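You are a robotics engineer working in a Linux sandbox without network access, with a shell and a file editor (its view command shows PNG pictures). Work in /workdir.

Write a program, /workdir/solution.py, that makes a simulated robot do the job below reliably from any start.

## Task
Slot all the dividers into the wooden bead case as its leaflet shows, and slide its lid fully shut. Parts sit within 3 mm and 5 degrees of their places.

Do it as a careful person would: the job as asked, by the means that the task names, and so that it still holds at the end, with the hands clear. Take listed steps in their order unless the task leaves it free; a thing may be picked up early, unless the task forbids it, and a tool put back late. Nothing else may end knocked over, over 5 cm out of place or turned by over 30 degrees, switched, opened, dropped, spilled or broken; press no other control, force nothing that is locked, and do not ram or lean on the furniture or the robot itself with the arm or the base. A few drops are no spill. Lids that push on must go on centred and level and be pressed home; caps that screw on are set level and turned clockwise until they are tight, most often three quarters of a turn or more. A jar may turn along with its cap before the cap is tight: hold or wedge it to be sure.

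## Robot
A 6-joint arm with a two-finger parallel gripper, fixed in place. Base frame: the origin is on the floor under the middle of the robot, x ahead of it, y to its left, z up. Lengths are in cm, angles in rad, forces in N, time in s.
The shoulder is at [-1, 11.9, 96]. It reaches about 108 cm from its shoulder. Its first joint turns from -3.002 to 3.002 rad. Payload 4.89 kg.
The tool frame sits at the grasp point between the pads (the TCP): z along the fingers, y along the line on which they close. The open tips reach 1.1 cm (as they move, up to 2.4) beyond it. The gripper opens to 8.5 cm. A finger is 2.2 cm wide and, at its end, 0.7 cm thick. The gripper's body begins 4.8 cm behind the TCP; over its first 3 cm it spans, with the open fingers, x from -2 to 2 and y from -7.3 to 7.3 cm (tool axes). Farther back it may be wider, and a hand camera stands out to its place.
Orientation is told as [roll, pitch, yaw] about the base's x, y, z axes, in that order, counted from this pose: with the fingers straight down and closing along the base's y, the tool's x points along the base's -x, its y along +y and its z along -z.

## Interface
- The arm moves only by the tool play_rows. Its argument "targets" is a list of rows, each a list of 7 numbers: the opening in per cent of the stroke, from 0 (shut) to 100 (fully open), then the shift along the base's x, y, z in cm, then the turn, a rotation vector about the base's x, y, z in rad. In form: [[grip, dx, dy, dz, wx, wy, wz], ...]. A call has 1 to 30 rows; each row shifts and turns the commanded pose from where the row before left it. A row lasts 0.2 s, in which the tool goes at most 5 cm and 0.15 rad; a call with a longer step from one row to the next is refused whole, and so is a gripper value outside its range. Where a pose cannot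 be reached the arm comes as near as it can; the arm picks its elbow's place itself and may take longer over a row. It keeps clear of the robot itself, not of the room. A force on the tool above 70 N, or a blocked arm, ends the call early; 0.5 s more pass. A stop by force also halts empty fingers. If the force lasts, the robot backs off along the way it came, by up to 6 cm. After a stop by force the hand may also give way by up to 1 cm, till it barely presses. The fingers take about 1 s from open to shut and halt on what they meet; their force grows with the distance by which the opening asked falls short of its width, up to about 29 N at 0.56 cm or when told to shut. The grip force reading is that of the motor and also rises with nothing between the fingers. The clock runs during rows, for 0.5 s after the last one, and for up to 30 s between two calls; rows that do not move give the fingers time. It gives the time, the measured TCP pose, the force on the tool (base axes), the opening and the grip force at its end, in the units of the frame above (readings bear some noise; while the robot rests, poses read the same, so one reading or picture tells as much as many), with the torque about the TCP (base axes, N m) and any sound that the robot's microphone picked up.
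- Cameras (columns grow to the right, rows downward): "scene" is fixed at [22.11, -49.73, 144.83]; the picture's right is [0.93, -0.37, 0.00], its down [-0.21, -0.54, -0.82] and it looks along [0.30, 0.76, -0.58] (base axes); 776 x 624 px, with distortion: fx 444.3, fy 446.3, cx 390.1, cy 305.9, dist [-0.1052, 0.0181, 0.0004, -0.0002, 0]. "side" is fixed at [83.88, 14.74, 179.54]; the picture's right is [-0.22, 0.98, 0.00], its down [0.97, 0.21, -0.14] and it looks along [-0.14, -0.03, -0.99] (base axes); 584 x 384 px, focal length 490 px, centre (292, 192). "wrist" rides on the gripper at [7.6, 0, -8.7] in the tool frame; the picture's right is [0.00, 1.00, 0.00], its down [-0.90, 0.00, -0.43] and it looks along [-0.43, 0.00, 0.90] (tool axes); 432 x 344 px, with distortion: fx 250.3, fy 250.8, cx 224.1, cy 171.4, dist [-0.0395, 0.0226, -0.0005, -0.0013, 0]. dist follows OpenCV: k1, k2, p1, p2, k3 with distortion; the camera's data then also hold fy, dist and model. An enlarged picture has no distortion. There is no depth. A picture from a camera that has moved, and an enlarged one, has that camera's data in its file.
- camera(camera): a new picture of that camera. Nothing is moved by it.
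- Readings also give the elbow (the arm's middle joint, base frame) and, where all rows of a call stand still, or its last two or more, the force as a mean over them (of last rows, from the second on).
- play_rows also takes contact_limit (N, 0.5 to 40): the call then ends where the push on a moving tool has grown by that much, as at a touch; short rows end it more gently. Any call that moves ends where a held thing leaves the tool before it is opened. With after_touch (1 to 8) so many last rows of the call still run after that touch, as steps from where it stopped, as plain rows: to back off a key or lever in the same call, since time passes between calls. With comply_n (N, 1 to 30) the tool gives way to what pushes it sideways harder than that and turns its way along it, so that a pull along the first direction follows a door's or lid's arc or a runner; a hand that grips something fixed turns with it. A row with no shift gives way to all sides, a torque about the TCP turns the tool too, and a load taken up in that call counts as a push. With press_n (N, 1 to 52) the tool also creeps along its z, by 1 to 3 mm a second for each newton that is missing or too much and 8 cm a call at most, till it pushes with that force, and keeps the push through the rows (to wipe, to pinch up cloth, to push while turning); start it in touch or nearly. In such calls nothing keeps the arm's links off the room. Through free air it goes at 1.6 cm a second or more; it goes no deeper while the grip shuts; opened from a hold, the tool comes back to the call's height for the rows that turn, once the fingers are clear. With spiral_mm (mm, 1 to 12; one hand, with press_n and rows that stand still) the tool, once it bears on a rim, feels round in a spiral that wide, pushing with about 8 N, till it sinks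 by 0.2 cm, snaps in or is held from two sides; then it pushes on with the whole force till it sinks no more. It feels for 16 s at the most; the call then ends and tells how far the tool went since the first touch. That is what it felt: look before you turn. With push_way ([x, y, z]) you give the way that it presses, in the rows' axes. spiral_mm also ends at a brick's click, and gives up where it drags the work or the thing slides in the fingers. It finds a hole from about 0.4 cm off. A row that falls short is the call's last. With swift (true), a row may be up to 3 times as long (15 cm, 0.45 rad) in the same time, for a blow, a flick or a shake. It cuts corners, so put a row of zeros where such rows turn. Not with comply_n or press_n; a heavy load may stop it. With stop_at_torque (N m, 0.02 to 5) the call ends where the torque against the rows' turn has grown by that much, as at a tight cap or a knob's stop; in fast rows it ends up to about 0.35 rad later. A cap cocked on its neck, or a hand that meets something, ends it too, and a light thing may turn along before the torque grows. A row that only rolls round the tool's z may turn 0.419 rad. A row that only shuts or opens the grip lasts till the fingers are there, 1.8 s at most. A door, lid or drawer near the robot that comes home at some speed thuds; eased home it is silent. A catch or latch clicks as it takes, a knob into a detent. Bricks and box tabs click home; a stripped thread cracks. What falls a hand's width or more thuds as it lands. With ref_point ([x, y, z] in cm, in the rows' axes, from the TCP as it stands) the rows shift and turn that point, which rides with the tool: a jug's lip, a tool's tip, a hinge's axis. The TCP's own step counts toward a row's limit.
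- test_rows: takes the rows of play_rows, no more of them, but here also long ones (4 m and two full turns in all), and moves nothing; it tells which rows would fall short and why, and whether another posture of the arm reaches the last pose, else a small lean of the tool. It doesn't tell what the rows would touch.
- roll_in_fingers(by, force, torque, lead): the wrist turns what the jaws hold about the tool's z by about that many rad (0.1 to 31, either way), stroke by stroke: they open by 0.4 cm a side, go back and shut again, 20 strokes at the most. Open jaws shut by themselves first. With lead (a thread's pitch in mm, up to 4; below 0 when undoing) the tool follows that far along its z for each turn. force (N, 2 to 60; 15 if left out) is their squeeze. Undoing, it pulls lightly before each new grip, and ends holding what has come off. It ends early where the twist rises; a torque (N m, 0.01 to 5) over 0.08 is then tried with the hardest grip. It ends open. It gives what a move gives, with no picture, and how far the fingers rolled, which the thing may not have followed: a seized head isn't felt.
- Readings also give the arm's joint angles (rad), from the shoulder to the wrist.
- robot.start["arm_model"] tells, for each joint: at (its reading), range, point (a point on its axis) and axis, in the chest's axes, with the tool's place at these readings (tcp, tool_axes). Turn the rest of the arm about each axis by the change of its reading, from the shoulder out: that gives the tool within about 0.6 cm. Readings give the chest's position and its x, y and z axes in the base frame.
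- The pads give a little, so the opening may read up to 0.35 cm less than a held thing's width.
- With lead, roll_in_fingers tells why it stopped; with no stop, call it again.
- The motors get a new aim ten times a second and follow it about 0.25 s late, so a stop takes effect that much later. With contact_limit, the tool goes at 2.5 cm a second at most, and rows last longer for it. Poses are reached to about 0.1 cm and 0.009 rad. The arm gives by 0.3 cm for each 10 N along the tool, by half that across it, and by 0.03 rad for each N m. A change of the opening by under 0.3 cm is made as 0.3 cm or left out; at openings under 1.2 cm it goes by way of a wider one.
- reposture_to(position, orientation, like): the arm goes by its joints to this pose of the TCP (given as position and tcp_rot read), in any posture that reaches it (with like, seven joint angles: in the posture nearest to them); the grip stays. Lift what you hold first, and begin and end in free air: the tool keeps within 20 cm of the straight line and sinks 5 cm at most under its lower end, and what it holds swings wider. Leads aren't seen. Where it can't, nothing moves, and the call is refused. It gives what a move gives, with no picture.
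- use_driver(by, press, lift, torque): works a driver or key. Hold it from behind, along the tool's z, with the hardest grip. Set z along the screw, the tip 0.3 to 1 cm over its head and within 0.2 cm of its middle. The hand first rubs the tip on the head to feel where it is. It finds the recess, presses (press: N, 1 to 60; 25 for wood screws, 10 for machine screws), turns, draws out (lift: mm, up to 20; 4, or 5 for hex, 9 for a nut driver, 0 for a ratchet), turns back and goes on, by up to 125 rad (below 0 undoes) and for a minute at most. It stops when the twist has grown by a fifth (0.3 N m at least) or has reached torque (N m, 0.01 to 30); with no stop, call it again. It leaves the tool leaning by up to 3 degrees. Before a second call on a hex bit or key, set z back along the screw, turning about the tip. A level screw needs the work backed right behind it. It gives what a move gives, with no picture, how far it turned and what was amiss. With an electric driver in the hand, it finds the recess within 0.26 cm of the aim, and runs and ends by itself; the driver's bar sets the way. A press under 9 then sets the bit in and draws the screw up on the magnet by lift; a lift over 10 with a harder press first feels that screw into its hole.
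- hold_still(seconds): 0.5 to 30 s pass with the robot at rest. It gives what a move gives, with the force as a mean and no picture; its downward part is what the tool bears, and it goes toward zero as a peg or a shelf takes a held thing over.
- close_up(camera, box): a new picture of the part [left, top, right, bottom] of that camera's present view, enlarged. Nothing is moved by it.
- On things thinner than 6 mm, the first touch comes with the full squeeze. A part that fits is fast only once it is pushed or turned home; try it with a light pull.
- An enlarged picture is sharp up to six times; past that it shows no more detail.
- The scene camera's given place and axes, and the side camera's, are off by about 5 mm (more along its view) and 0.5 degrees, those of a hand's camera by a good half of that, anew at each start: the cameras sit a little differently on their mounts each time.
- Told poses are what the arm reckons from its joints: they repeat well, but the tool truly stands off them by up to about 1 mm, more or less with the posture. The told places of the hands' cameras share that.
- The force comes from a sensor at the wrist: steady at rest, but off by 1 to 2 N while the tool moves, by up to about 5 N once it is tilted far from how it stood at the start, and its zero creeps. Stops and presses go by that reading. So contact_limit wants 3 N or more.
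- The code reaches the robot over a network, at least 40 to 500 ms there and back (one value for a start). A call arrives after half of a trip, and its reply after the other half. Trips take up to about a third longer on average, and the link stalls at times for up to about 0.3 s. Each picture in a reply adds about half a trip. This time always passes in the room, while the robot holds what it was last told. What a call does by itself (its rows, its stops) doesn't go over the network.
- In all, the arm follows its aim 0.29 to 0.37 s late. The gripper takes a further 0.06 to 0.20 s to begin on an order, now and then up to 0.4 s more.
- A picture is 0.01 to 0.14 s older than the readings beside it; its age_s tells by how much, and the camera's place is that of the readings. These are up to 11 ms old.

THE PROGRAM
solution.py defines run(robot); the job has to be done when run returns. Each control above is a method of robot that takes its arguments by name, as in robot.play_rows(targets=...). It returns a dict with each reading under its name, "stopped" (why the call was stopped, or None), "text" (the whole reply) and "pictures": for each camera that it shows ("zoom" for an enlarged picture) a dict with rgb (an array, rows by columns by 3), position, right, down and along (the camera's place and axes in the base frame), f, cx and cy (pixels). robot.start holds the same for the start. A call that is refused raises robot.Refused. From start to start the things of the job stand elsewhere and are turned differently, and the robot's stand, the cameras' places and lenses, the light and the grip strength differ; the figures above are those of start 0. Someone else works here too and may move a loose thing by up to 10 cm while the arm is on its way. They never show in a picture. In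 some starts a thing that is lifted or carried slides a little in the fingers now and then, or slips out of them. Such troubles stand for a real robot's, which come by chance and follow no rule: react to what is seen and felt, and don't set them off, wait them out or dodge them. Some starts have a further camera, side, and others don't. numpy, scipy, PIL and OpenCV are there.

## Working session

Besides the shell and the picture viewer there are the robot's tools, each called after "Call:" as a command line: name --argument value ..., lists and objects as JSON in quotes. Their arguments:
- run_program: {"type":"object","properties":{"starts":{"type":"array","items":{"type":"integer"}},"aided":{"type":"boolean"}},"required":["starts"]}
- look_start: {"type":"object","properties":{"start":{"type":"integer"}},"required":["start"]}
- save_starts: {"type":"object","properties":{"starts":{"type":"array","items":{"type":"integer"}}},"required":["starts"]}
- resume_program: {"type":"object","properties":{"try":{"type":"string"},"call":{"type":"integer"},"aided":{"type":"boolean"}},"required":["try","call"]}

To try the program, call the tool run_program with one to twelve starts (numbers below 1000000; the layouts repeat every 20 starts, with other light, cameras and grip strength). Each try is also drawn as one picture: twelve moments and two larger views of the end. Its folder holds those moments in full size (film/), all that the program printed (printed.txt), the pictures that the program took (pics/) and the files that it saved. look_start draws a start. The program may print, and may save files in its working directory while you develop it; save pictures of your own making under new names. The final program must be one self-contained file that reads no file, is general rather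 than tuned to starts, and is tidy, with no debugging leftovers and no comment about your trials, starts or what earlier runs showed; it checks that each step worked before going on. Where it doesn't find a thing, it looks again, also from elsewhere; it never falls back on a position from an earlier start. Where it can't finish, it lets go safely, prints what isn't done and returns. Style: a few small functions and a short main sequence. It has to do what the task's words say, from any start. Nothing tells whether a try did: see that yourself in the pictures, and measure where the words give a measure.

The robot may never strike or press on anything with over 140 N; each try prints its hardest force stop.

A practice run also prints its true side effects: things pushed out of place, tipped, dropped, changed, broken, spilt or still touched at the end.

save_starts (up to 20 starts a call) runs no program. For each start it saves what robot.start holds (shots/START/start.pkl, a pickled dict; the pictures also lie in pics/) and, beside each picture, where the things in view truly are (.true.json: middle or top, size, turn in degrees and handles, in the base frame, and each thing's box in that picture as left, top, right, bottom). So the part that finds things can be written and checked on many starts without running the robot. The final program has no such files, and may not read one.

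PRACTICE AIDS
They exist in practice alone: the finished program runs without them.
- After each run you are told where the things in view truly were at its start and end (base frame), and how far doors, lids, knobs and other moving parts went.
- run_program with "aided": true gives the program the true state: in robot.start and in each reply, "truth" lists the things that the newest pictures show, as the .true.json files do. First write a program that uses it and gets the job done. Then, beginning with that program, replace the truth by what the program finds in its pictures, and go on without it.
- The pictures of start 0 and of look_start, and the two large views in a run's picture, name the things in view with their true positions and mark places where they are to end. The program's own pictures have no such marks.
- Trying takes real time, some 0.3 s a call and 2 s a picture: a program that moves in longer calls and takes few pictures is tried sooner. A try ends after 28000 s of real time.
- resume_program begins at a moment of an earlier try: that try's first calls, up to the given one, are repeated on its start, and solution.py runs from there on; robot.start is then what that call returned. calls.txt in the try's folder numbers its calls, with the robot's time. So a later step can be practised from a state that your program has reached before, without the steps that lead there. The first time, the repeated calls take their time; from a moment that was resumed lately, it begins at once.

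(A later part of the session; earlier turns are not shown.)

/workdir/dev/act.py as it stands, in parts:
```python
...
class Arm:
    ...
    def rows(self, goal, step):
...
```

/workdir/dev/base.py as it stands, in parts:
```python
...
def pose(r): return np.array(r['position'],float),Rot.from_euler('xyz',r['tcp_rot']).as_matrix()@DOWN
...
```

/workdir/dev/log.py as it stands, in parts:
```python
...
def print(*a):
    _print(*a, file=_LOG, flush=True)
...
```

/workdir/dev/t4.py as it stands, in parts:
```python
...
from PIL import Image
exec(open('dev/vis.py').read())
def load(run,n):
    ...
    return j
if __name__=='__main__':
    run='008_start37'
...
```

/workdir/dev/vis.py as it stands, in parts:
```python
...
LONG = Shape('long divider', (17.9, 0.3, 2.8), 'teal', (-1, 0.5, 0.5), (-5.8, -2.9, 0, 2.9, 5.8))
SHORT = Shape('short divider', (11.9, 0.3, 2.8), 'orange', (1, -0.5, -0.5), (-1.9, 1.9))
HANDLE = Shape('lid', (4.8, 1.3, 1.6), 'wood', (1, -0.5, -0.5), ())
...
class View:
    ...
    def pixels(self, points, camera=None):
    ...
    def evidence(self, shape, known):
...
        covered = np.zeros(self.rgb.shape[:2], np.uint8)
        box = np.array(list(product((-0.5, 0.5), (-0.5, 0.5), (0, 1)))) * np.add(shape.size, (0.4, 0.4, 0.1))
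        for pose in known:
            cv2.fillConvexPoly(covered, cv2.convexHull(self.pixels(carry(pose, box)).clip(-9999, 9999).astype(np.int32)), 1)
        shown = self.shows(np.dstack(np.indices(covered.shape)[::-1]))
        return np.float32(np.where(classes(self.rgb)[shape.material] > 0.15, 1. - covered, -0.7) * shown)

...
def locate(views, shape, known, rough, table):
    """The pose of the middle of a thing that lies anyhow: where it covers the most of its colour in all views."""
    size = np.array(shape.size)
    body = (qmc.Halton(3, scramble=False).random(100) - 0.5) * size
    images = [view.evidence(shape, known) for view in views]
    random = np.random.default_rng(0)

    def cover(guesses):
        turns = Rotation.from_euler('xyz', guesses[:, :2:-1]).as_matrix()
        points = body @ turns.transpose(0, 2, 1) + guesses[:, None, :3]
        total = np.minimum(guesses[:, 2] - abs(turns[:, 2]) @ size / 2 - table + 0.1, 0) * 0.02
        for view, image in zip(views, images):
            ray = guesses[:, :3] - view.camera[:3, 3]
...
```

```bash
cd /workdir; cat > dev/sum.sh <<'E'
#!/bin/bash
for d in "$@"; do echo "== $d"; grep -E "^(LOCATE|NOTCH|! TROUBLE|> (stand_up|lay_down|nudge|take_divider|take_lid)|< press_home|ENDED|FINISHED|Trace|Not)" $d/log.txt | sed -E 's/ ?(long|short) divider//g; s/! TROUBLE in/!/; s/NOTCH \(0.5, 1\)/U/; s/NOTCH \(-0.5, -1\)/L/; s/NOTCH \[[0-9.]*\]/top/; s/; the comm.*//; s/the held thing left the tool/LEFT/' | awk '/^LOCATE|take_divider|take_lid/{printf "\n"} {printf "%s | ", $0}' | cut -c1-${W:-260}; echo; done
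E
chmod +x dev/sum.sh; dev/sum.sh runs/017_start60 runs/017_start62
```

```text
== runs/017_start60

> take_divider | ! slot_in INJECTED in row 10: LEFT | 
LOCATE 1 [71.45, 25.32, 75.74] [72.9, -2.2, 5.1] TRUE ([71.4, 25.1, 75.4], -108.0, 0) | top 0.35 | < press_home -0.01 | 
> take_divider | ! slot_in INJECTED in row 15: LEFT | 
LOCATE 2 [70.48, 18.44, 77.36] [66.6, 18.4, 86.3] TRUE ([70.5, 18.4, 77.3], -113.0, 90) | U 0.58 | L 0.01 | > stand_up | top 0.02 | ! slot_in the is upside down | > lay_down | 
LOCATE 3 [71.57, -10.31, 74.56] [-11.5, -2.3, 86.9] TRUE ([71.5, -10.5, 74.4], 168.0, 90) | ! pick_up the fingers missed the | 
LOCATE 4 [71.3, -11.95, 74.62] [-10.6, -1.7, 88.3] TRUE ([71.3, -12.1, 74.4], 169.0, 90) | ! pick_up the fingers missed the | 
LOCATE 5 [71.24, -12.47, 74.64] [-11.0, -1.5, 87.9] TRUE ([71.3, -12.6, 74.4], 169.0, 90) | > nudge | ! pick_up the lies out of grasp | 
LOCATE 6 [69.5, -12.14, 74.62] [-10.5, -1.2, -88.3] TRUE ([69.5, -12.3, 74.4], 169.0, 90) | U 0.71 | L 0.01 | > stand_up | ! stand_up stopped in row 5: LEFT | 
LOCATE 7 [76.17, 4.89, 76.82] [-84.3, -12.2, 84.1] TRUE ([76.2, 4.7, 76.5], -85.0, 91) | > lay_down | ! pick_up the isn't held upright | 
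LOCATE 8 [70.1, -10.4, 74.45] [-12.0, -1.6, -87.7] TRUE ([70.0, -10.5, 74.4], -12.0, 90) | U 0.7 | L 0.01 | > stand_up | top 0.0 | ! slot_in the is upside down | > lay_down | 
LOCATE 9 [71.38, -10.23, 74.46] [-14.8, -1.3, -86.8] TRUE ([71.3, -10.4, 74.4], -15.0, 90) | U 0.7 | L 0.01 | > stand_up | top 0.01 | ! slot_in the is upside down | > lay_down | 
LOCATE 10 [71.58, -10.28, 74.55] [-18.9, -0.1, -87.9] TRUE ([71.3, -10.3, 74.4], -19.0, 90) | U 0.66 | L 0.01 | > stand_up | ! true_up the has slipped out of the fingers | top 0.0 | ! slot_in the is upside down | > lay_down | 
LOCATE 11 [71.25, -9.74, 74.6] [-13.1, -0.9, 88.9] TRUE ([71.2, -9.9, 74.4], -14.0, 90) | U 0.01 | L 0.66 | > stand_up | ! true_up the has slipped out of the fingers | top 0.01 | ! slot_in the is upside down | > lay_down | 
LOCATE 12 [71.7, -10.09, 74.47] [-13.0, -2.0, 87.4] TRUE ([71.6, -10.2, 74.4], -13.0, 90) | U 0.0 | L 0.71 | > stand_up | top 0.0 | ! slot_in the is upside down | ENDED the is upside down | 

== runs/017_start62

> take_divider | ! slot_in INJECTED in row 14: LEFT | 
LOCATE 1 [67.75, 11.01, 79.12] [63.4, 2.0, 2.7] TRUE ([67.7, 11.1, 79.1], -116.0, 4) | top 0.37 | < press_home -0.03 | 
> take_divider | ! slot_in INJECTED in row 14: LEFT | 
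LOCATE 2 [69.0, 11.14, 77.88] [83.6, 2.2, 89.2] TRUE ([68.9, 11.1, 77.8], -95.0, 92) | U 0.78 | L 0.0 | > stand_up | top 0.0 | ! slot_in the is upside down | > lay_down | 
LOCATE 3 [65.75, -6.13, 74.46] [-36.4, -2.0, -87.6] TRUE ([65.6, -5.9, 74.3], 144.0, 89) | U 0.54 | L 0.0 | > stand_up | top 0.0 | ! slot_in the is upside down | > lay_down | 
LOCATE 4 [65.66, -5.68, 74.45] [-36.4, -1.6, -87.6] TRUE ([65.5, -5.5, 74.3], 144.0, 89) | U 0.53 | L 0.0 | > stand_up | ! true_up the has slipped out of the fingers | top 0.0 | ! slot_in the is upside down | > lay_down | 
LOCATE 5 [65.43, -6.28, 74.36] [-37.3, -1.1, -85.8] TRUE ([65.2, -6.0, 74.3], 143.0, 89) | U 0.54 | L 0.0 | > stand_up | top 0.0 | ! slot_in the is upside down | > lay_down | 
LOCATE 6 [65.37, -5.77, 74.44] [-36.8, -1.7, -86.9] TRUE ([65.2, -5.6, 74.3], 143.0, 89) | U 0.53 | L 0.0 | > stand_up | top 0.0 | ! slot_in the is upside down | > lay_down | 
LOCATE 7 [65.28, -5.95, 74.53] [-36.1, -1.0, -86.7] TRUE ([65.2, -5.9, 74.3], 144.0, 89) | U 0.54 | L 0.0 | > stand_up | top 0.0 | ! slot_in the is upside down | > lay_down | 
LOCATE 8 [65.29, -6.06, 74.51] [-34.6, -1.5, -86.9] TRUE ([65.2, -6.0, 74.3], 145.0, 89) | U 0.53 | L 0.0 | > stand_up | top 0.0 | ! slot_in the is upside down | > lay_down | 
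LOCATE 9 [65.44, -6.12, 74.45] [-36.1, -1.3, -87.2] TRUE ([65.2, -6.0, 74.3], 144.0, 89) | U 0.53 | L 0.0 | > stand_up | top 0.0 | ! slot_in the is upside down | > lay_down | 
LOCATE 10 [65.45, -6.0, 74.41] [-36.2, -1.9, -88.8] TRUE ([65.3, -5.9, 74.3], 144.0, 89) | U 0.53 | L 0.0 | > stand_up | ! true_up the has slipped out of the fingers | top 0.0 | ! slot_in the is upside down | > lay_down | 
LOCATE 11 [65.45, -6.01, 74.43] [-35.4, -2.0, -87.5] TRUE ([65.2, -5.8, 74.3], 145.0, 89) | U 0.53 | L 0.0 | > stand_up | top 0.0 | ! slot_in the is upside down | > lay_down | 
LOCATE 12 [65.43, -6.12, 74.43] [-36.0, -0.8, -87.7] TRUE ([65.2, -5.9, 74.3], 144.0, 89) | U 0.54 | L 0.0 | > stand_up | ! true_up the has slipped out of the fingers | ENDED the has slipped out of the fingers | 
```

```bash
cd /workdir; dev/sum.sh runs/017_start64 runs/017_start65;  sed -n '/^LOCATE 3/,/^> fill_slot/p' runs/017_start60/log.txt | cut -c1-160; grep -m1 "mount" runs/017_start60/log.txt | cut -c1-60
```

```text
== runs/017_start64

> take_divider | ! slot_in INJECTED in row 16: LEFT | 
LOCATE 1 [72.05, 2.6, 79.33] [-85.0, -3.9, -3.8] TRUE ([71.9, 2.6, 79.2], -85.0, 4) | top 0.31 | < press_home -0.01 | 
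> take_divider | ! slot_in INJECTED in row 4: LEFT | 
LOCATE 2 [79.42, 26.65, 76.51] [-100.4, -0.3, -4.5] TRUE ([79.3, 26.7, 76.0], -101.0, 0) | top 0.3 | < press_home -0.01 | 
> take_divider | ! slot_in INJECTED in row 15: LEFT | 
LOCATE 3 [70.68, 4.77, 75.94] [56.3, 4.8, 58.7] TRUE ([70.7, 4.5, 74.5], -124.0, 90) | > nudge | ! pick_up the lies out of grasp | 
LOCATE 4 [69.95, 3.66, 75.65] [57.0, 4.5, 63.9] TRUE ([70.2, 3.6, 74.5], -124.0, 90) | > nudge | ! pick_up the lies out of grasp | 
LOCATE 5 [69.99, 3.7, 75.53] [57.7, 4.3, 68.9] TRUE ([70.1, 3.6, 74.5], -124.0, 90) | > nudge | ! pick_up the lies out of grasp | 
LOCATE 6 [70.03, 3.66, 75.38] [57.2, 3.9, 67.3] TRUE ([70.1, 3.6, 74.5], -123.0, 90) | > nudge | ! pick_up the lies out of grasp | 
LOCATE 7 [69.85, 3.56, 75.54] [56.9, 2.0, 62.7] TRUE ([70.1, 3.6, 74.5], -123.0, 90) | > nudge | ! pick_up the lies out of grasp | 
LOCATE 8 [69.94, 3.61, 75.75] [56.7, 5.4, 59.3] TRUE ([70.1, 3.6, 74.5], -123.0, 90) | > nudge | ! pick_up the lies out of grasp | 
LOCATE 9 [70.02, 3.73, 75.73] [57.2, 9.0, 62.9] TRUE ([70.1, 3.6, 74.5], -123.0, 90) | > nudge | ! pick_up the lies out of grasp | 
LOCATE 10 [69.94, 3.64, 75.59] [56.7, 2.3, 62.5] TRUE ([70.1, 3.6, 74.5], -123.0, 90) | > nudge | ! pick_up the lies out of grasp | 
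LOCATE 11 [70.05, 3.66, 75.66] [57.0, 3.7, 71.0] TRUE ([70.1, 3.6, 74.5], -123.0, 90) | > nudge | ! pick_up the lies out of grasp | 
LOCATE 12 [69.91, 3.6, 75.69] [56.0, 1.7, 63.0] TRUE ([70.1, 3.5, 74.5], -123.0, 90) | > nudge | ! pick_up the lies out of grasp | 
LOCATE 13 [69.96, 3.55, 75.74] [56.6, 2.9, 59.7] TRUE ([70.1, 3.5, 74.5], -123.0, 90) | > nudge | ! pick_up the lies out of grasp | 
LOCATE 14 [69.86, 3.51, 75.68] [56.1, 0.1, 62.1] TRUE ([70.1, 3.5, 74.5], -123.0, 90) | > nudge | ! pick_up the lies out of grasp | 
LOCATE 15 [69.91, 3.55, 75.78] [56.4, 2.0, 62.6] TRUE ([70.1, 3.5, 74.5], -123.0, 90) | > nudge | ! pick_up the lies out of grasp | ENDED the lies out of grasp | 

== runs/017_start65

> take_divider | ! slot_in INJECTED in row 13: LEFT | 
LOCATE 1 [68.46, 12.11, 77.53] [-71.5, -20.9, 85.4] TRUE ([68.6, 12.1, 77.5], -72.0, 86) | U 0.76 | L 0.0 | > stand_up | top 0.0 | ! slot_in the is upside down | > lay_down | 
LOCATE 2 [70.55, 18.24, 74.25] [-0.8, -0.8, -86.0] TRUE ([70.6, 18.3, 74.1], -1.0, 90) | U 0.56 | L 0.0 | > stand_up | ! stand_up stopped in row 27: LEFT | 
LOCATE 3 [75.07, 0.11, 76.53] [-73.8, -12.7, 82.3] TRUE ([75.1, 0.1, 76.5], 106.0, 89) | ! pick_up the fingers missed the | 
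LOCATE 4 [75.07, 0.14, 76.45] [-73.9, -12.5, 86.1] TRUE ([75.1, 0.1, 76.5], 106.0, 90) | ! pick_up the fingers missed the | 
LOCATE 5 [75.07, 0.19, 76.48] [-74.2, -12.9, 85.7] TRUE ([75.2, 0.1, 76.5], 106.0, 90) | > nudge | ! pick_up the lies out of grasp | 
LOCATE 6 [74.55, -0.15, 76.44] [-74.9, -12.5, 87.6] TRUE ([74.6, 0.0, 76.5], 105.0, 90) | ! pick_up the fingers missed the | 
LOCATE 7 [74.91, 0.22, 76.48] [-73.6, -8.6, 78.9] TRUE ([75.0, 0.2, 76.4], 106.0, 76) | ! pick_up the fingers missed the | 
LOCATE 8 [75.95, 0.41, 76.49] [-73.5, -10.2, 89.1] TRUE ([76.0, 0.4, 76.4], 107.0, 86) | > nudge | ! pick_up the lies out of grasp | 
LOCATE 9 [75.89, 0.55, 76.25] [-73.2, -12.6, -87.0] TRUE ([76.0, 0.4, 76.4], 107.0, 90) | ! pick_up the fingers missed the | 
LOCATE 10 [76.04, 0.42, 76.64] [-73.8, -11.0, -87.7] TRUE ([76.1, 0.4, 76.4], 106.0, 90) | ! pick_up the fingers missed the | 
LOCATE 11 [75.99, 0.52, 76.35] [-73.4, -12.0, -84.6] TRUE ([76.1, 0.4, 76.4], 106.0, 90) | > nudge | ! pick_up the lies out of grasp | 
LOCATE 12 [76.76, -1.32, 76.33] [-73.8, -12.5, 83.1] TRUE ([76.8, -1.3, 76.2], 106.0, 90) | > lay_down | ! lay_down stopped in row 5: LEFT | 
LOCATE 13 [78.05, -0.25, 76.48] [-75.8, -10.4, -87.8] TRUE ([78.1, -0.3, 76.3], 104.0, 89) | > nudge | ! pick_up the lies out of grasp | ENDED the lies out of grasp | 

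LOCATE 3 long divider [71.57, -10.31, 74.56] [-11.5, -2.3, 86.9] TRUE ([71.5, -10.5, 74.4], 168.0, 90)
  140 t310.8 n6 [71.46, -10.27, 81.13] [0.002, -0.038, -0.2] F [0.1, 0.3, 0.5] gap 3.81 
  141 t316.4 n24 [71.47, -10.26, 76.56] [0.002, -0.038, -0.2] F [-0.1, 0.2, 0.6] gap 3.81 
  142 t317.9 n1 [71.47, -10.31, 76.95] [0.002, -0.04, -0.2] F [0.0, 1.1, 9.5] gap 0.0 
  143 t320.0 n1 [71.48, -10.29, 76.88] [0.002, -0.038, -0.2] F [-0.2, 0.5, -0.1] gap 3.81 
! TROUBLE in pick_up the fingers missed the long divider
  144 t322.4 n8 [71.39, -10.26, 84.13] [-0.004, -0.005, -0.2] F [-0.2, 0.1, -0.4] gap 3.81 
> fill_slot long divider
    fit case [75.54, 5.6, 73.96] [88.1, 0.0, 0.0] d [-0.16, 
```

```bash
cd /workdir; cat > dev/t5.py <<'E'
import sys,glob,pickle,time
src=open('dev/vis.py').read()
def get(src):
    g={}; exec(src,g); return g
def load(f,g):
    d=pickle.load(open(f,'rb')); vs=[]
    for v in d['views']:
        o=g['View'].__new__(g['View']); o.__dict__.update(v); vs.append(o)
    d['views']=vs; d['shape']={'long divider':g['LONG'],'short divider':g['SHORT'],'lid':g['HANDLE']}[d['shape']]
    return d
def draw(d,pose,g,k=2):
    import numpy as np,cv2
    from itertools import product
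    out=[]
    for v in d['views']:
        im=np.clip(v.rgb*np.array([1.0,1.25,1.05]),0,255).astype(np.uint8)
        c=v.pixels(pose[:3,3][None])[0]
        im=cv2.resize(im,None,fx=k,fy=k,interpolation=cv2.INTER_CUBIC)
        box=np.array(list(product((-.5,.5),repeat=3)))*d['shape'].size
        cv2.polylines(im,[cv2.convexHull((v.pixels(g['carry'](pose,box))*k).astype(np.int32))],True,(255,255,0))
        x,y=int(np.clip(c[0]*k,110*k,322*k)),int(np.clip(c[1]*k,110*k,234*k))
        out.append(im[y-110*k:y+110*k,x-110*k:x+110*k])
    return np.hstack(out)
if __name__=='__main__':
    import numpy as np
    files=[f for s,ns in ((60,(1,2,3,7,8)),(62,(1,2,3)),(64,(1,2,3,5)),(65,(1,2,3,7,13))) for f in [f'runs/017_start{s}/stray{n:02d}.pkl' for n in ns]]
    for name,s in (('base',src),('grow',src.replace("- 0.5) * size\n","- 0.5) * size * (1 + 0.08 / size)\n")),('neg1',src.replace("-0.7) * shown","-1) * shown")),('thr',src.replace("[shape.material] > 0.15","[shape.material] > 0.25"))):
        g=get(s); row=[]; t0=time.time()
        for f in files:
            d=load(f,g); p=g['locate'](d['views'],d['shape'],d['known'],d['rough'],d['table'])
            t=min([t for t in d['truth'] if t['name']==d['shape'].name],key=lambda t:np.linalg.norm(t['centre']-p[:3,3]))
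            row.append(p[2,3]-d['table']-(t['centre'][2]-74))
        print(name,np.round(row,2),round((time.time()-t0)/len(files),2))
E
python3 dev/t5.py; python3 - <<'E'
import sys; sys.path.insert(0,'dev')
from t5 import *
import numpy as np,cv2
g=get(src); rows=[]
for f in ('60/stray01','64/stray02','64/stray05','65/stray03'):
    d=load(f'runs/017_start{f}.pkl',g); rows.append(draw(d,d['pose'],g))
cv2.imwrite('/tmp/a.png',np.vstack(rows)[...,::-1][::1,::1])
im=cv2.imread('/tmp/a.png'); cv2.imwrite('/tmp/a.png',cv2.resize(im,None,fx=.8,fy=.8,interpolation=cv2.INTER_AREA))
E
```

```text
base [0.38 0.1  0.2  0.36 0.09 0.02 0.08 0.16 0.11 0.49 1.42 1.01 0.09 0.21
 0.09 0.14 0.24] 0.95
grow [ 0.25  0.05  0.19  0.3   0.17 -0.    0.    0.11  0.02  0.38  1.36  0.88
 -0.03  0.16  0.1   0.22  0.26] 0.9
neg1 [0.25 0.09 0.2  0.38 0.08 0.02 0.08 0.16 0.11 0.49 1.41 0.9  0.09 0.21
 0.09 0.16 0.29] 0.92
thr [0.38 0.1  0.2  0.24 0.09 0.06 0.08 0.17 0.07 0.49 1.21 1.04 0.1  0.21
 0.11 0.12 0.01] 0.89
```

View /tmp/a.png

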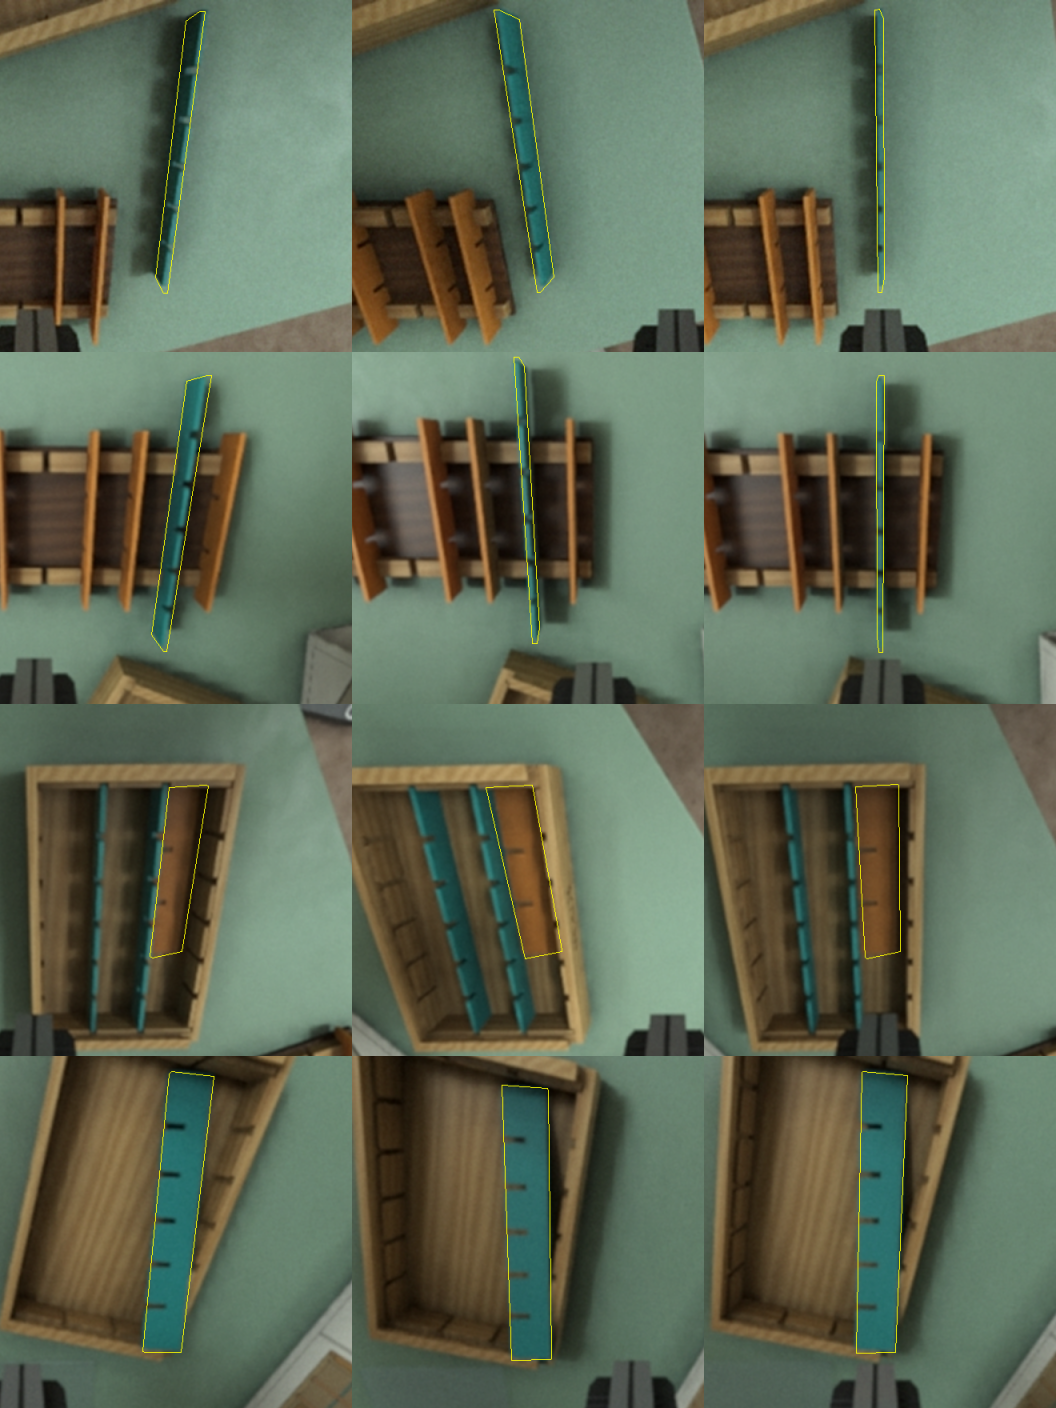

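```bash
cd /workdir; wc -l dev/*.py; cat dev/vis.py
```

```text
   732 dev/act.py
   395 dev/act_v1.py
   556 dev/act_v2.py
    48 dev/base.py
    20 dev/col.py
     1 dev/inj.py
    81 dev/log.py
    49 dev/meas.py
    18 dev/meas2.py
     9 dev/mont.py
    28 dev/t1.py
    24 dev/t2.py
    12 dev/t3.py
    24 dev/t4.py
    33 dev/t5.py
    18 dev/top.py
   263 dev/vis.py
   208 dev/vis_v2.py
    38 dev/x1.py
    46 dev/x2.py
    20 dev/x3.py
  2623 total
from collections import namedtuple
from itertools import product

import cv2
import numpy as np
from scipy.ndimage import gaussian_filter1d, map_coordinates
from scipy.spatial.transform import Rotation
from scipy.stats import qmc

inv = np.linalg.inv

# Sizes in cm. A thing's frame lies in the middle of its underside, x along its length.
LEDGE = 3.35
Shape = namedtuple('Shape', 'name size material tint notches')
CASE = Shape('case', (19.8, 13.2, 4.2), 'wood', (1, -1, 0), ())
LONG = Shape('long divider', (17.9, 0.3, 2.8), 'teal', (-1, 0.5, 0.5), (-5.8, -2.9, 0, 2.9, 5.8))
SHORT = Shape('short divider', (11.9, 0.3, 2.8), 'orange', (1, -0.5, -0.5), (-1.9, 1.9))
HANDLE = Shape('lid', (4.8, 1.3, 1.6), 'wood', (1, -0.5, -0.5), ())


def frame(x=0., y=0., z=0., yaw=0., pitch=0., roll=0.):
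    pose = np.eye(4)
    pose[:3, :3] = Rotation.from_euler('xyz', [roll, pitch, yaw]).as_matrix()
    pose[:3, 3] = x, y, z
    return pose


def carry(pose, points):
    return np.asarray(points, float) @ pose[:3, :3].T + pose[:3, 3]


def yaw_of(pose):
    return np.arctan2(pose[1, 0], pose[0, 0])


def wrap(angle, period=2 * np.pi):
    return (angle + period / 2) % period - period / 2


def table_colour(rgb):
    rgb = cv2.blur(rgb.astype(np.float32), (5, 5)).reshape(-1, 3) + 2
    rgb = rgb[(rgb[:, 1] > 50) & (rgb[:, 2] < rgb[:, 1])]
    green = rgb[:, 1] / (rgb[:, 0] + rgb[:, 2] / 2)
    return np.median(rgb[green > np.percentile(green, 82)], axis=0)


def classes(rgb):
    """Masks of the materials in colours that are scaled so that the table is grey."""
    red, blue = (np.log((rgb[..., i] + 2) / (rgb[..., 1] + 2)) for i in (0, 2))
    lit = rgb.max(axis=-1) > 25
    return {'table': lit & (abs(red - 0.02) < 0.11) & (abs(blue) < 0.13),
            'white': lit & (red > 0.13) & (red < 0.34) & (blue > 0.03),
            'wood': lit & (red > 0.27) & (red < 0.58) & (blue < -0.12) & (blue > -0.62),
            'haze': np.clip(blue, -0.02, 0.08) * 12 * (abs(red) < 0.13),
            'teal': (red < -0.3) * np.clip(rgb @ LONG.tint / 60, 0, 1),
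            'orange': ((red > 0.54) & (blue < -0.3)) * np.clip(rgb @ SHORT.tint / 100, 0, 1)}


class View:
    """A picture of the hand's camera, with the pose of the hand that took it."""

    def __init__(self, picture, hand, white, mount):
        self.rgb = picture['rgb'] * (100 / white)
        self.hand, self.mount = hand, mount
        self.told = np.eye(4)
        self.told[:3] = np.transpose([picture[k] for k in ('right', 'down', 'along', 'position')])
        self.focal = np.array([picture['f'], picture.get('fy', picture['f'])])
        self.centre = np.array([picture['cx'], picture['cy']])
        self.dist = np.zeros(5) if picture.get('dist') is None else picture['dist']

    @property
    def camera(self):
        return self.told @ self.mount

    def pixels(self, points, camera=None):
        local = carry(inv(self.camera if camera is None else camera), points)
        x, y = (local[..., i] / np.maximum(local[..., 2], 0.1) for i in (0, 1))
        k1, k2, p1, p2, k3 = self.dist
        r = np.minimum(x * x + y * y, 2)
        gain = 1 + r * (k1 + r * (k2 + r * k3))
        bent = (x * gain + 2 * p1 * x * y + p2 * (r + 2 * x * x), y * gain + 2 * p2 * x * y + p1 * (r + 2 * y * y))
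        return np.stack(bent, axis=-1) * self.focal + self.centre

    def shows(self, pixels):
        """Which pixels lie in the picture and clear of the nearly shut fingers."""
        x, y = np.moveaxis((pixels - self.centre) / self.focal, -1, 0)
        fingers = (y > 0.05) & (abs(x + 0.03) < np.maximum(0.25, 1.75 * (y - 0.15)))
        return ((pixels >= 1) & (pixels <= np.array(self.rgb.shape[1::-1]) - 2)).all(axis=-1) & ~fingers

    def colours(self, pixels):
        where = [pixels[..., 1] - 0.5, pixels[..., 0] - 0.5]
        return np.stack([map_coordinates(self.rgb[..., i], where, order=1, mode='nearest') for i in range(3)], axis=-1)

    def plan(self, points):
        """Materials and colours at these points of the room; nothing is set where they don't show."""
        pixels = self.pixels(points)
        seen = self.shows(pixels)
        rgb = self.colours(pixels)
        return {name: 1. * mask * seen for name, mask in dict(classes(rgb), seen=True).items()}

    def evidence(self, shape, known):
        """A picture that is positive where the thing's colour shows and no known thing accounts for it,
        and negative where another colour shows."""
        covered = np.zeros(self.rgb.shape[:2], np.uint8)
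        box = np.array(list(product((-0.5, 0.5), (-0.5, 0.5), (0, 1)))) * np.add(shape.size, (0.4, 0.4, 0.1))
        for pose in known:
            cv2.fillConvexPoly(covered, cv2.convexHull(self.pixels(carry(pose, box)).clip(-9999, 9999).astype(np.int32)), 1)
        shown = self.shows(np.dstack(np.indices(covered.shape)[::-1]))
        return np.float32(np.where(classes(self.rgb)[shape.material] > 0.15, 1. - covered, -0.7) * shown)

    def sample(self, image, points):
        return cv2.remap(image, np.float32(self.pixels(points) - 0.5), None, cv2.INTER_LINEAR)


def grid(centre, z, half, cell):
    steps = np.arange(-round(half / cell), round(half / cell) + 1) * cell
    return np.stack(np.broadcast_arrays(centre[0] + steps[:, None], centre[1] + steps, z), axis=-1)


def search(points, layers, yaws, reach):
    """Best level poses for a pattern, as (score, pose). A layer is a map and the zone (of x, y) it is averaged on."""
    cell = points[1, 0, 0] - points[0, 0, 0]
    around = grid((0, 0), 0, reach, cell)
    best, turn = np.full(points.shape[:2], -np.inf), np.zeros(points.shape[:2])
    for yaw in yaws:
        local = carry(frame(yaw=-yaw), around)
        score = 0
        for image, zone in layers:
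            kernel = zone(local[..., 0], local[..., 1]).astype(np.float32)
            score = score + cv2.filter2D(image.astype(np.float32), -1, kernel / kernel.sum(), borderType=cv2.BORDER_CONSTANT)
        turn[score > best] = yaw
        best = np.maximum(best, score)
    peaks = np.argwhere(best >= cv2.dilate(best, np.ones((2 * round(2 / cell) + 1,) * 2)))
    peaks = sorted(map(tuple, peaks), key=lambda at: -best[at])[:12]
    return [(best[at], frame(*points[at], turn[at])) for at in peaks]


def block(half_x, half_y, hole=(0, 0), at=(0, 0)):
    """The zone of a rectangle, with or without a hole."""
    def zone(x, y):
        x, y = abs(x - at[0]), abs(y - at[1])
        return (x <= half_x) & (y <= half_y) & ~((x < hole[0]) & (y < hole[1]))
    return zone


def outline(shape, eye):
    """Points on the outline of a box as seen from eye, with directions along and out of it."""
    size = np.array(shape.size)
    ends = np.array([[-0.5, -0.5, 0], [0.5, 0.5, 1]]) * size
    facing = [eye < ends[0], eye > ends[1]]
    found = []
    for along, a, b in ((0, 1, 2), (1, 2, 0), (2, 0, 1)):
        count = int(np.clip(size[along] / 0.25, 6, 50))
        for i, j in ((0, 0), (0, 1), (1, 0), (1, 1)):
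            if facing[i][a] != facing[j][b]:
                edge = np.zeros((3, count, 3))
                margin = min(0.3, size[along] / 3)
                edge[0, :, along] = np.linspace(ends[0, along] + margin, ends[1, along] - margin, count)
                edge[0, :, a], edge[0, :, b] = ends[i, a], ends[j, b]
                edge[1, :, along], edge[2, :, a], edge[2, :, b] = 1, 2 * i - 1, 2 * j - 1
                found.append(edge)
    points, along, out = np.concatenate(found, axis=1)
    if shape is CASE:
        low = points[:, 1] < -5.6
        points[low, 2] = np.minimum(points[low, 2], LEDGE)
    return points, along, out


def find_edges(view, shape, pose, mount, reach):
    """For each point of the outline: the pixel where the thing's colour ends, and whether there is one."""
    camera = view.told @ mount
    points, along, out = outline(shape, carry(inv(pose), camera[:3, 3]))
    at, ahead, beside = (view.pixels(carry(pose, points + 0.05 * d), camera) for d in (0, along, out))
    normal = (ahead - at)[:, ::-1] * (1, -1)
    normal *= (np.sign(np.sum(normal * (beside - at), axis=1)) / (np.linalg.norm(normal, axis=1) + 1e-9))[:, None]
    span = max(3., reach * view.focal[0] / np.linalg.norm(camera[:3, 3] - pose[:3, 3]))
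    steps = np.arange(-span - 3, span + 3.1, 0.5)
    track = at[:, None] + steps[:, None] * normal[:, None]
    rgb = view.colours(track)
    fall = -gaussian_filter1d(rgb @ shape.tint, 1.6, axis=1, order=1) * view.shows(track)
    if shape is CASE:
        fall *= np.roll(classes(rgb)['table'], -6, axis=1)
    rows, peak = np.arange(len(at)), 6 + np.argmax((fall * (1 - 0.3 * abs(steps) / span))[:, 6:-6], axis=1)
    before, top, after = (fall[rows, peak + k] for k in (-1, 0, 1))
    shift = steps[peak] + 0.25 * np.clip((before - after) / np.minimum(before - 2 * top + after, -1e-6), -1, 1)
    shown = view.shows(at - 3 * normal) & view.shows(at + 3 * normal)
    return points[shown], along[shown], normal[shown], (at + shift[:, None] * normal)[shown], (top > 1.5)[shown]


Fit = namedtuple('Fit', 'pose mount share counts error')


def fit(views, shape, pose, slack, reaches, mount_slack=(0,) * 6):
    """Lay the thing's outline on its edges in the views. slack tells how far each of x, y, z, yaw, pitch and roll
    may be off; mount_slack tells the same for the camera on its mount."""
    slack = np.r_[slack, mount_slack]
    free = slack > 0

    def unpack(values):
        full = np.zeros(12)
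        full[free] = values * slack[free]
        return pose @ frame(*full[:6]), views[0].mount @ frame(*full[6:])

    def misses(values):
        placed, mount = unpack(values)
        return np.concatenate([np.sum((view.pixels(carry(placed, points), view.told @ mount) - edge) * normal, axis=1)
                               + 99 * ~sharp for view, (points, _, normal, edge, sharp) in zip(views, edges)])

    values = np.zeros(free.sum())
    for reach in reaches:
        edges = [find_edges(view, shape, *unpack(values), reach) for view in views]
        sharp = np.concatenate([e[4] for e in edges])
        miss = misses(values)
        slope = np.stack([(misses(values + 0.01 * step) - miss) / 0.01 for step in np.eye(len(values))], axis=1)
        change = np.zeros(len(values))
        for scale in np.geomspace(30 * reach, 0.3 + 2 * reach, 8):
            weighted = slope.T * sharp / (1 + ((miss + slope @ change) / scale) ** 2)
            change = -np.linalg.solve(weighted @ slope + np.eye(len(values)), weighted @ miss + values)
        values = values + change
    off = abs(misses(values))
    good = off < 1
    counts = np.concatenate([e[1] for e in edges])[good].sum(axis=0)
    return Fit(*unpack(values), good.sum() / max(len(good), 1), counts, np.mean(np.minimum(np.r_[off, 1], 1) ** 2))


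def locate(views, shape, known, rough, table):
    """The pose of the middle of a thing that lies anyhow: where it covers the most of its colour in all views."""
    size = np.array(shape.size)
    body = (qmc.Halton(3, scramble=False).random(100) - 0.5) * size
    images = [view.evidence(shape, known) for view in views]
    random = np.random.default_rng(0)

    def cover(guesses):
        turns = Rotation.from_euler('xyz', guesses[:, :2:-1]).as_matrix()
        points = body @ turns.transpose(0, 2, 1) + guesses[:, None, :3]
        total = np.minimum(guesses[:, 2] - abs(turns[:, 2]) @ size / 2 - table + 0.1, 0) * 0.02
        for view, image in zip(views, images):
            ray = guesses[:, :3] - view.camera[:3, 3]
            area = abs(np.einsum('ni,nij->nj', ray, turns)) @ (size.prod() / size) / np.linalg.norm(ray, axis=1) ** 3
            total += area * view.sample(image, points).mean(axis=1)
        return total

    results = []
    for height, roll in product((1, 3.5), (0.3, np.pi / 2, -0.3)):
        mean = np.array([*rough[:2, 3], table + height, yaw_of(rough), 0, roll])
        spread = np.diag([1, 1, 1, 0.1, 0.15, 0.35]) ** 2
        for _ in range(16):
            guesses = random.multivariate_normal(mean, spread, 300)
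            best = guesses[np.argsort(-cover(guesses))[:30]]
            spread = 0.3 * spread + 0.7 * (best - mean).T @ (best - mean) / len(best)
            mean = best.mean(axis=0)
        results.append(mean)
    best = results[np.argmax(cover(np.array(results)))]
    return frame(*best[:5], wrap(best[5], np.pi))


def notch_contrast(views, shape, pose, heights):
    """How far the divider's colour fades at its notches, at these heights over the pose."""
    shift, notch, height, side = np.meshgrid(np.arange(-0.4, 0.41, 0.05), shape.notches, heights, (-0.5, 0, 0.5), indexing='ij')
    points = carry(pose, np.stack([shift + notch + side, 0 * shift, height], axis=-1))
    strength = np.maximum([view.colours(view.pixels(points)) @ shape.tint for view in views], 5)
    fade = 1 - strength[..., 1] / strength[..., ::2].min(axis=-1)
    return np.clip(fade, 0, 1).mean(axis=(0, 2, 3)).max()
```

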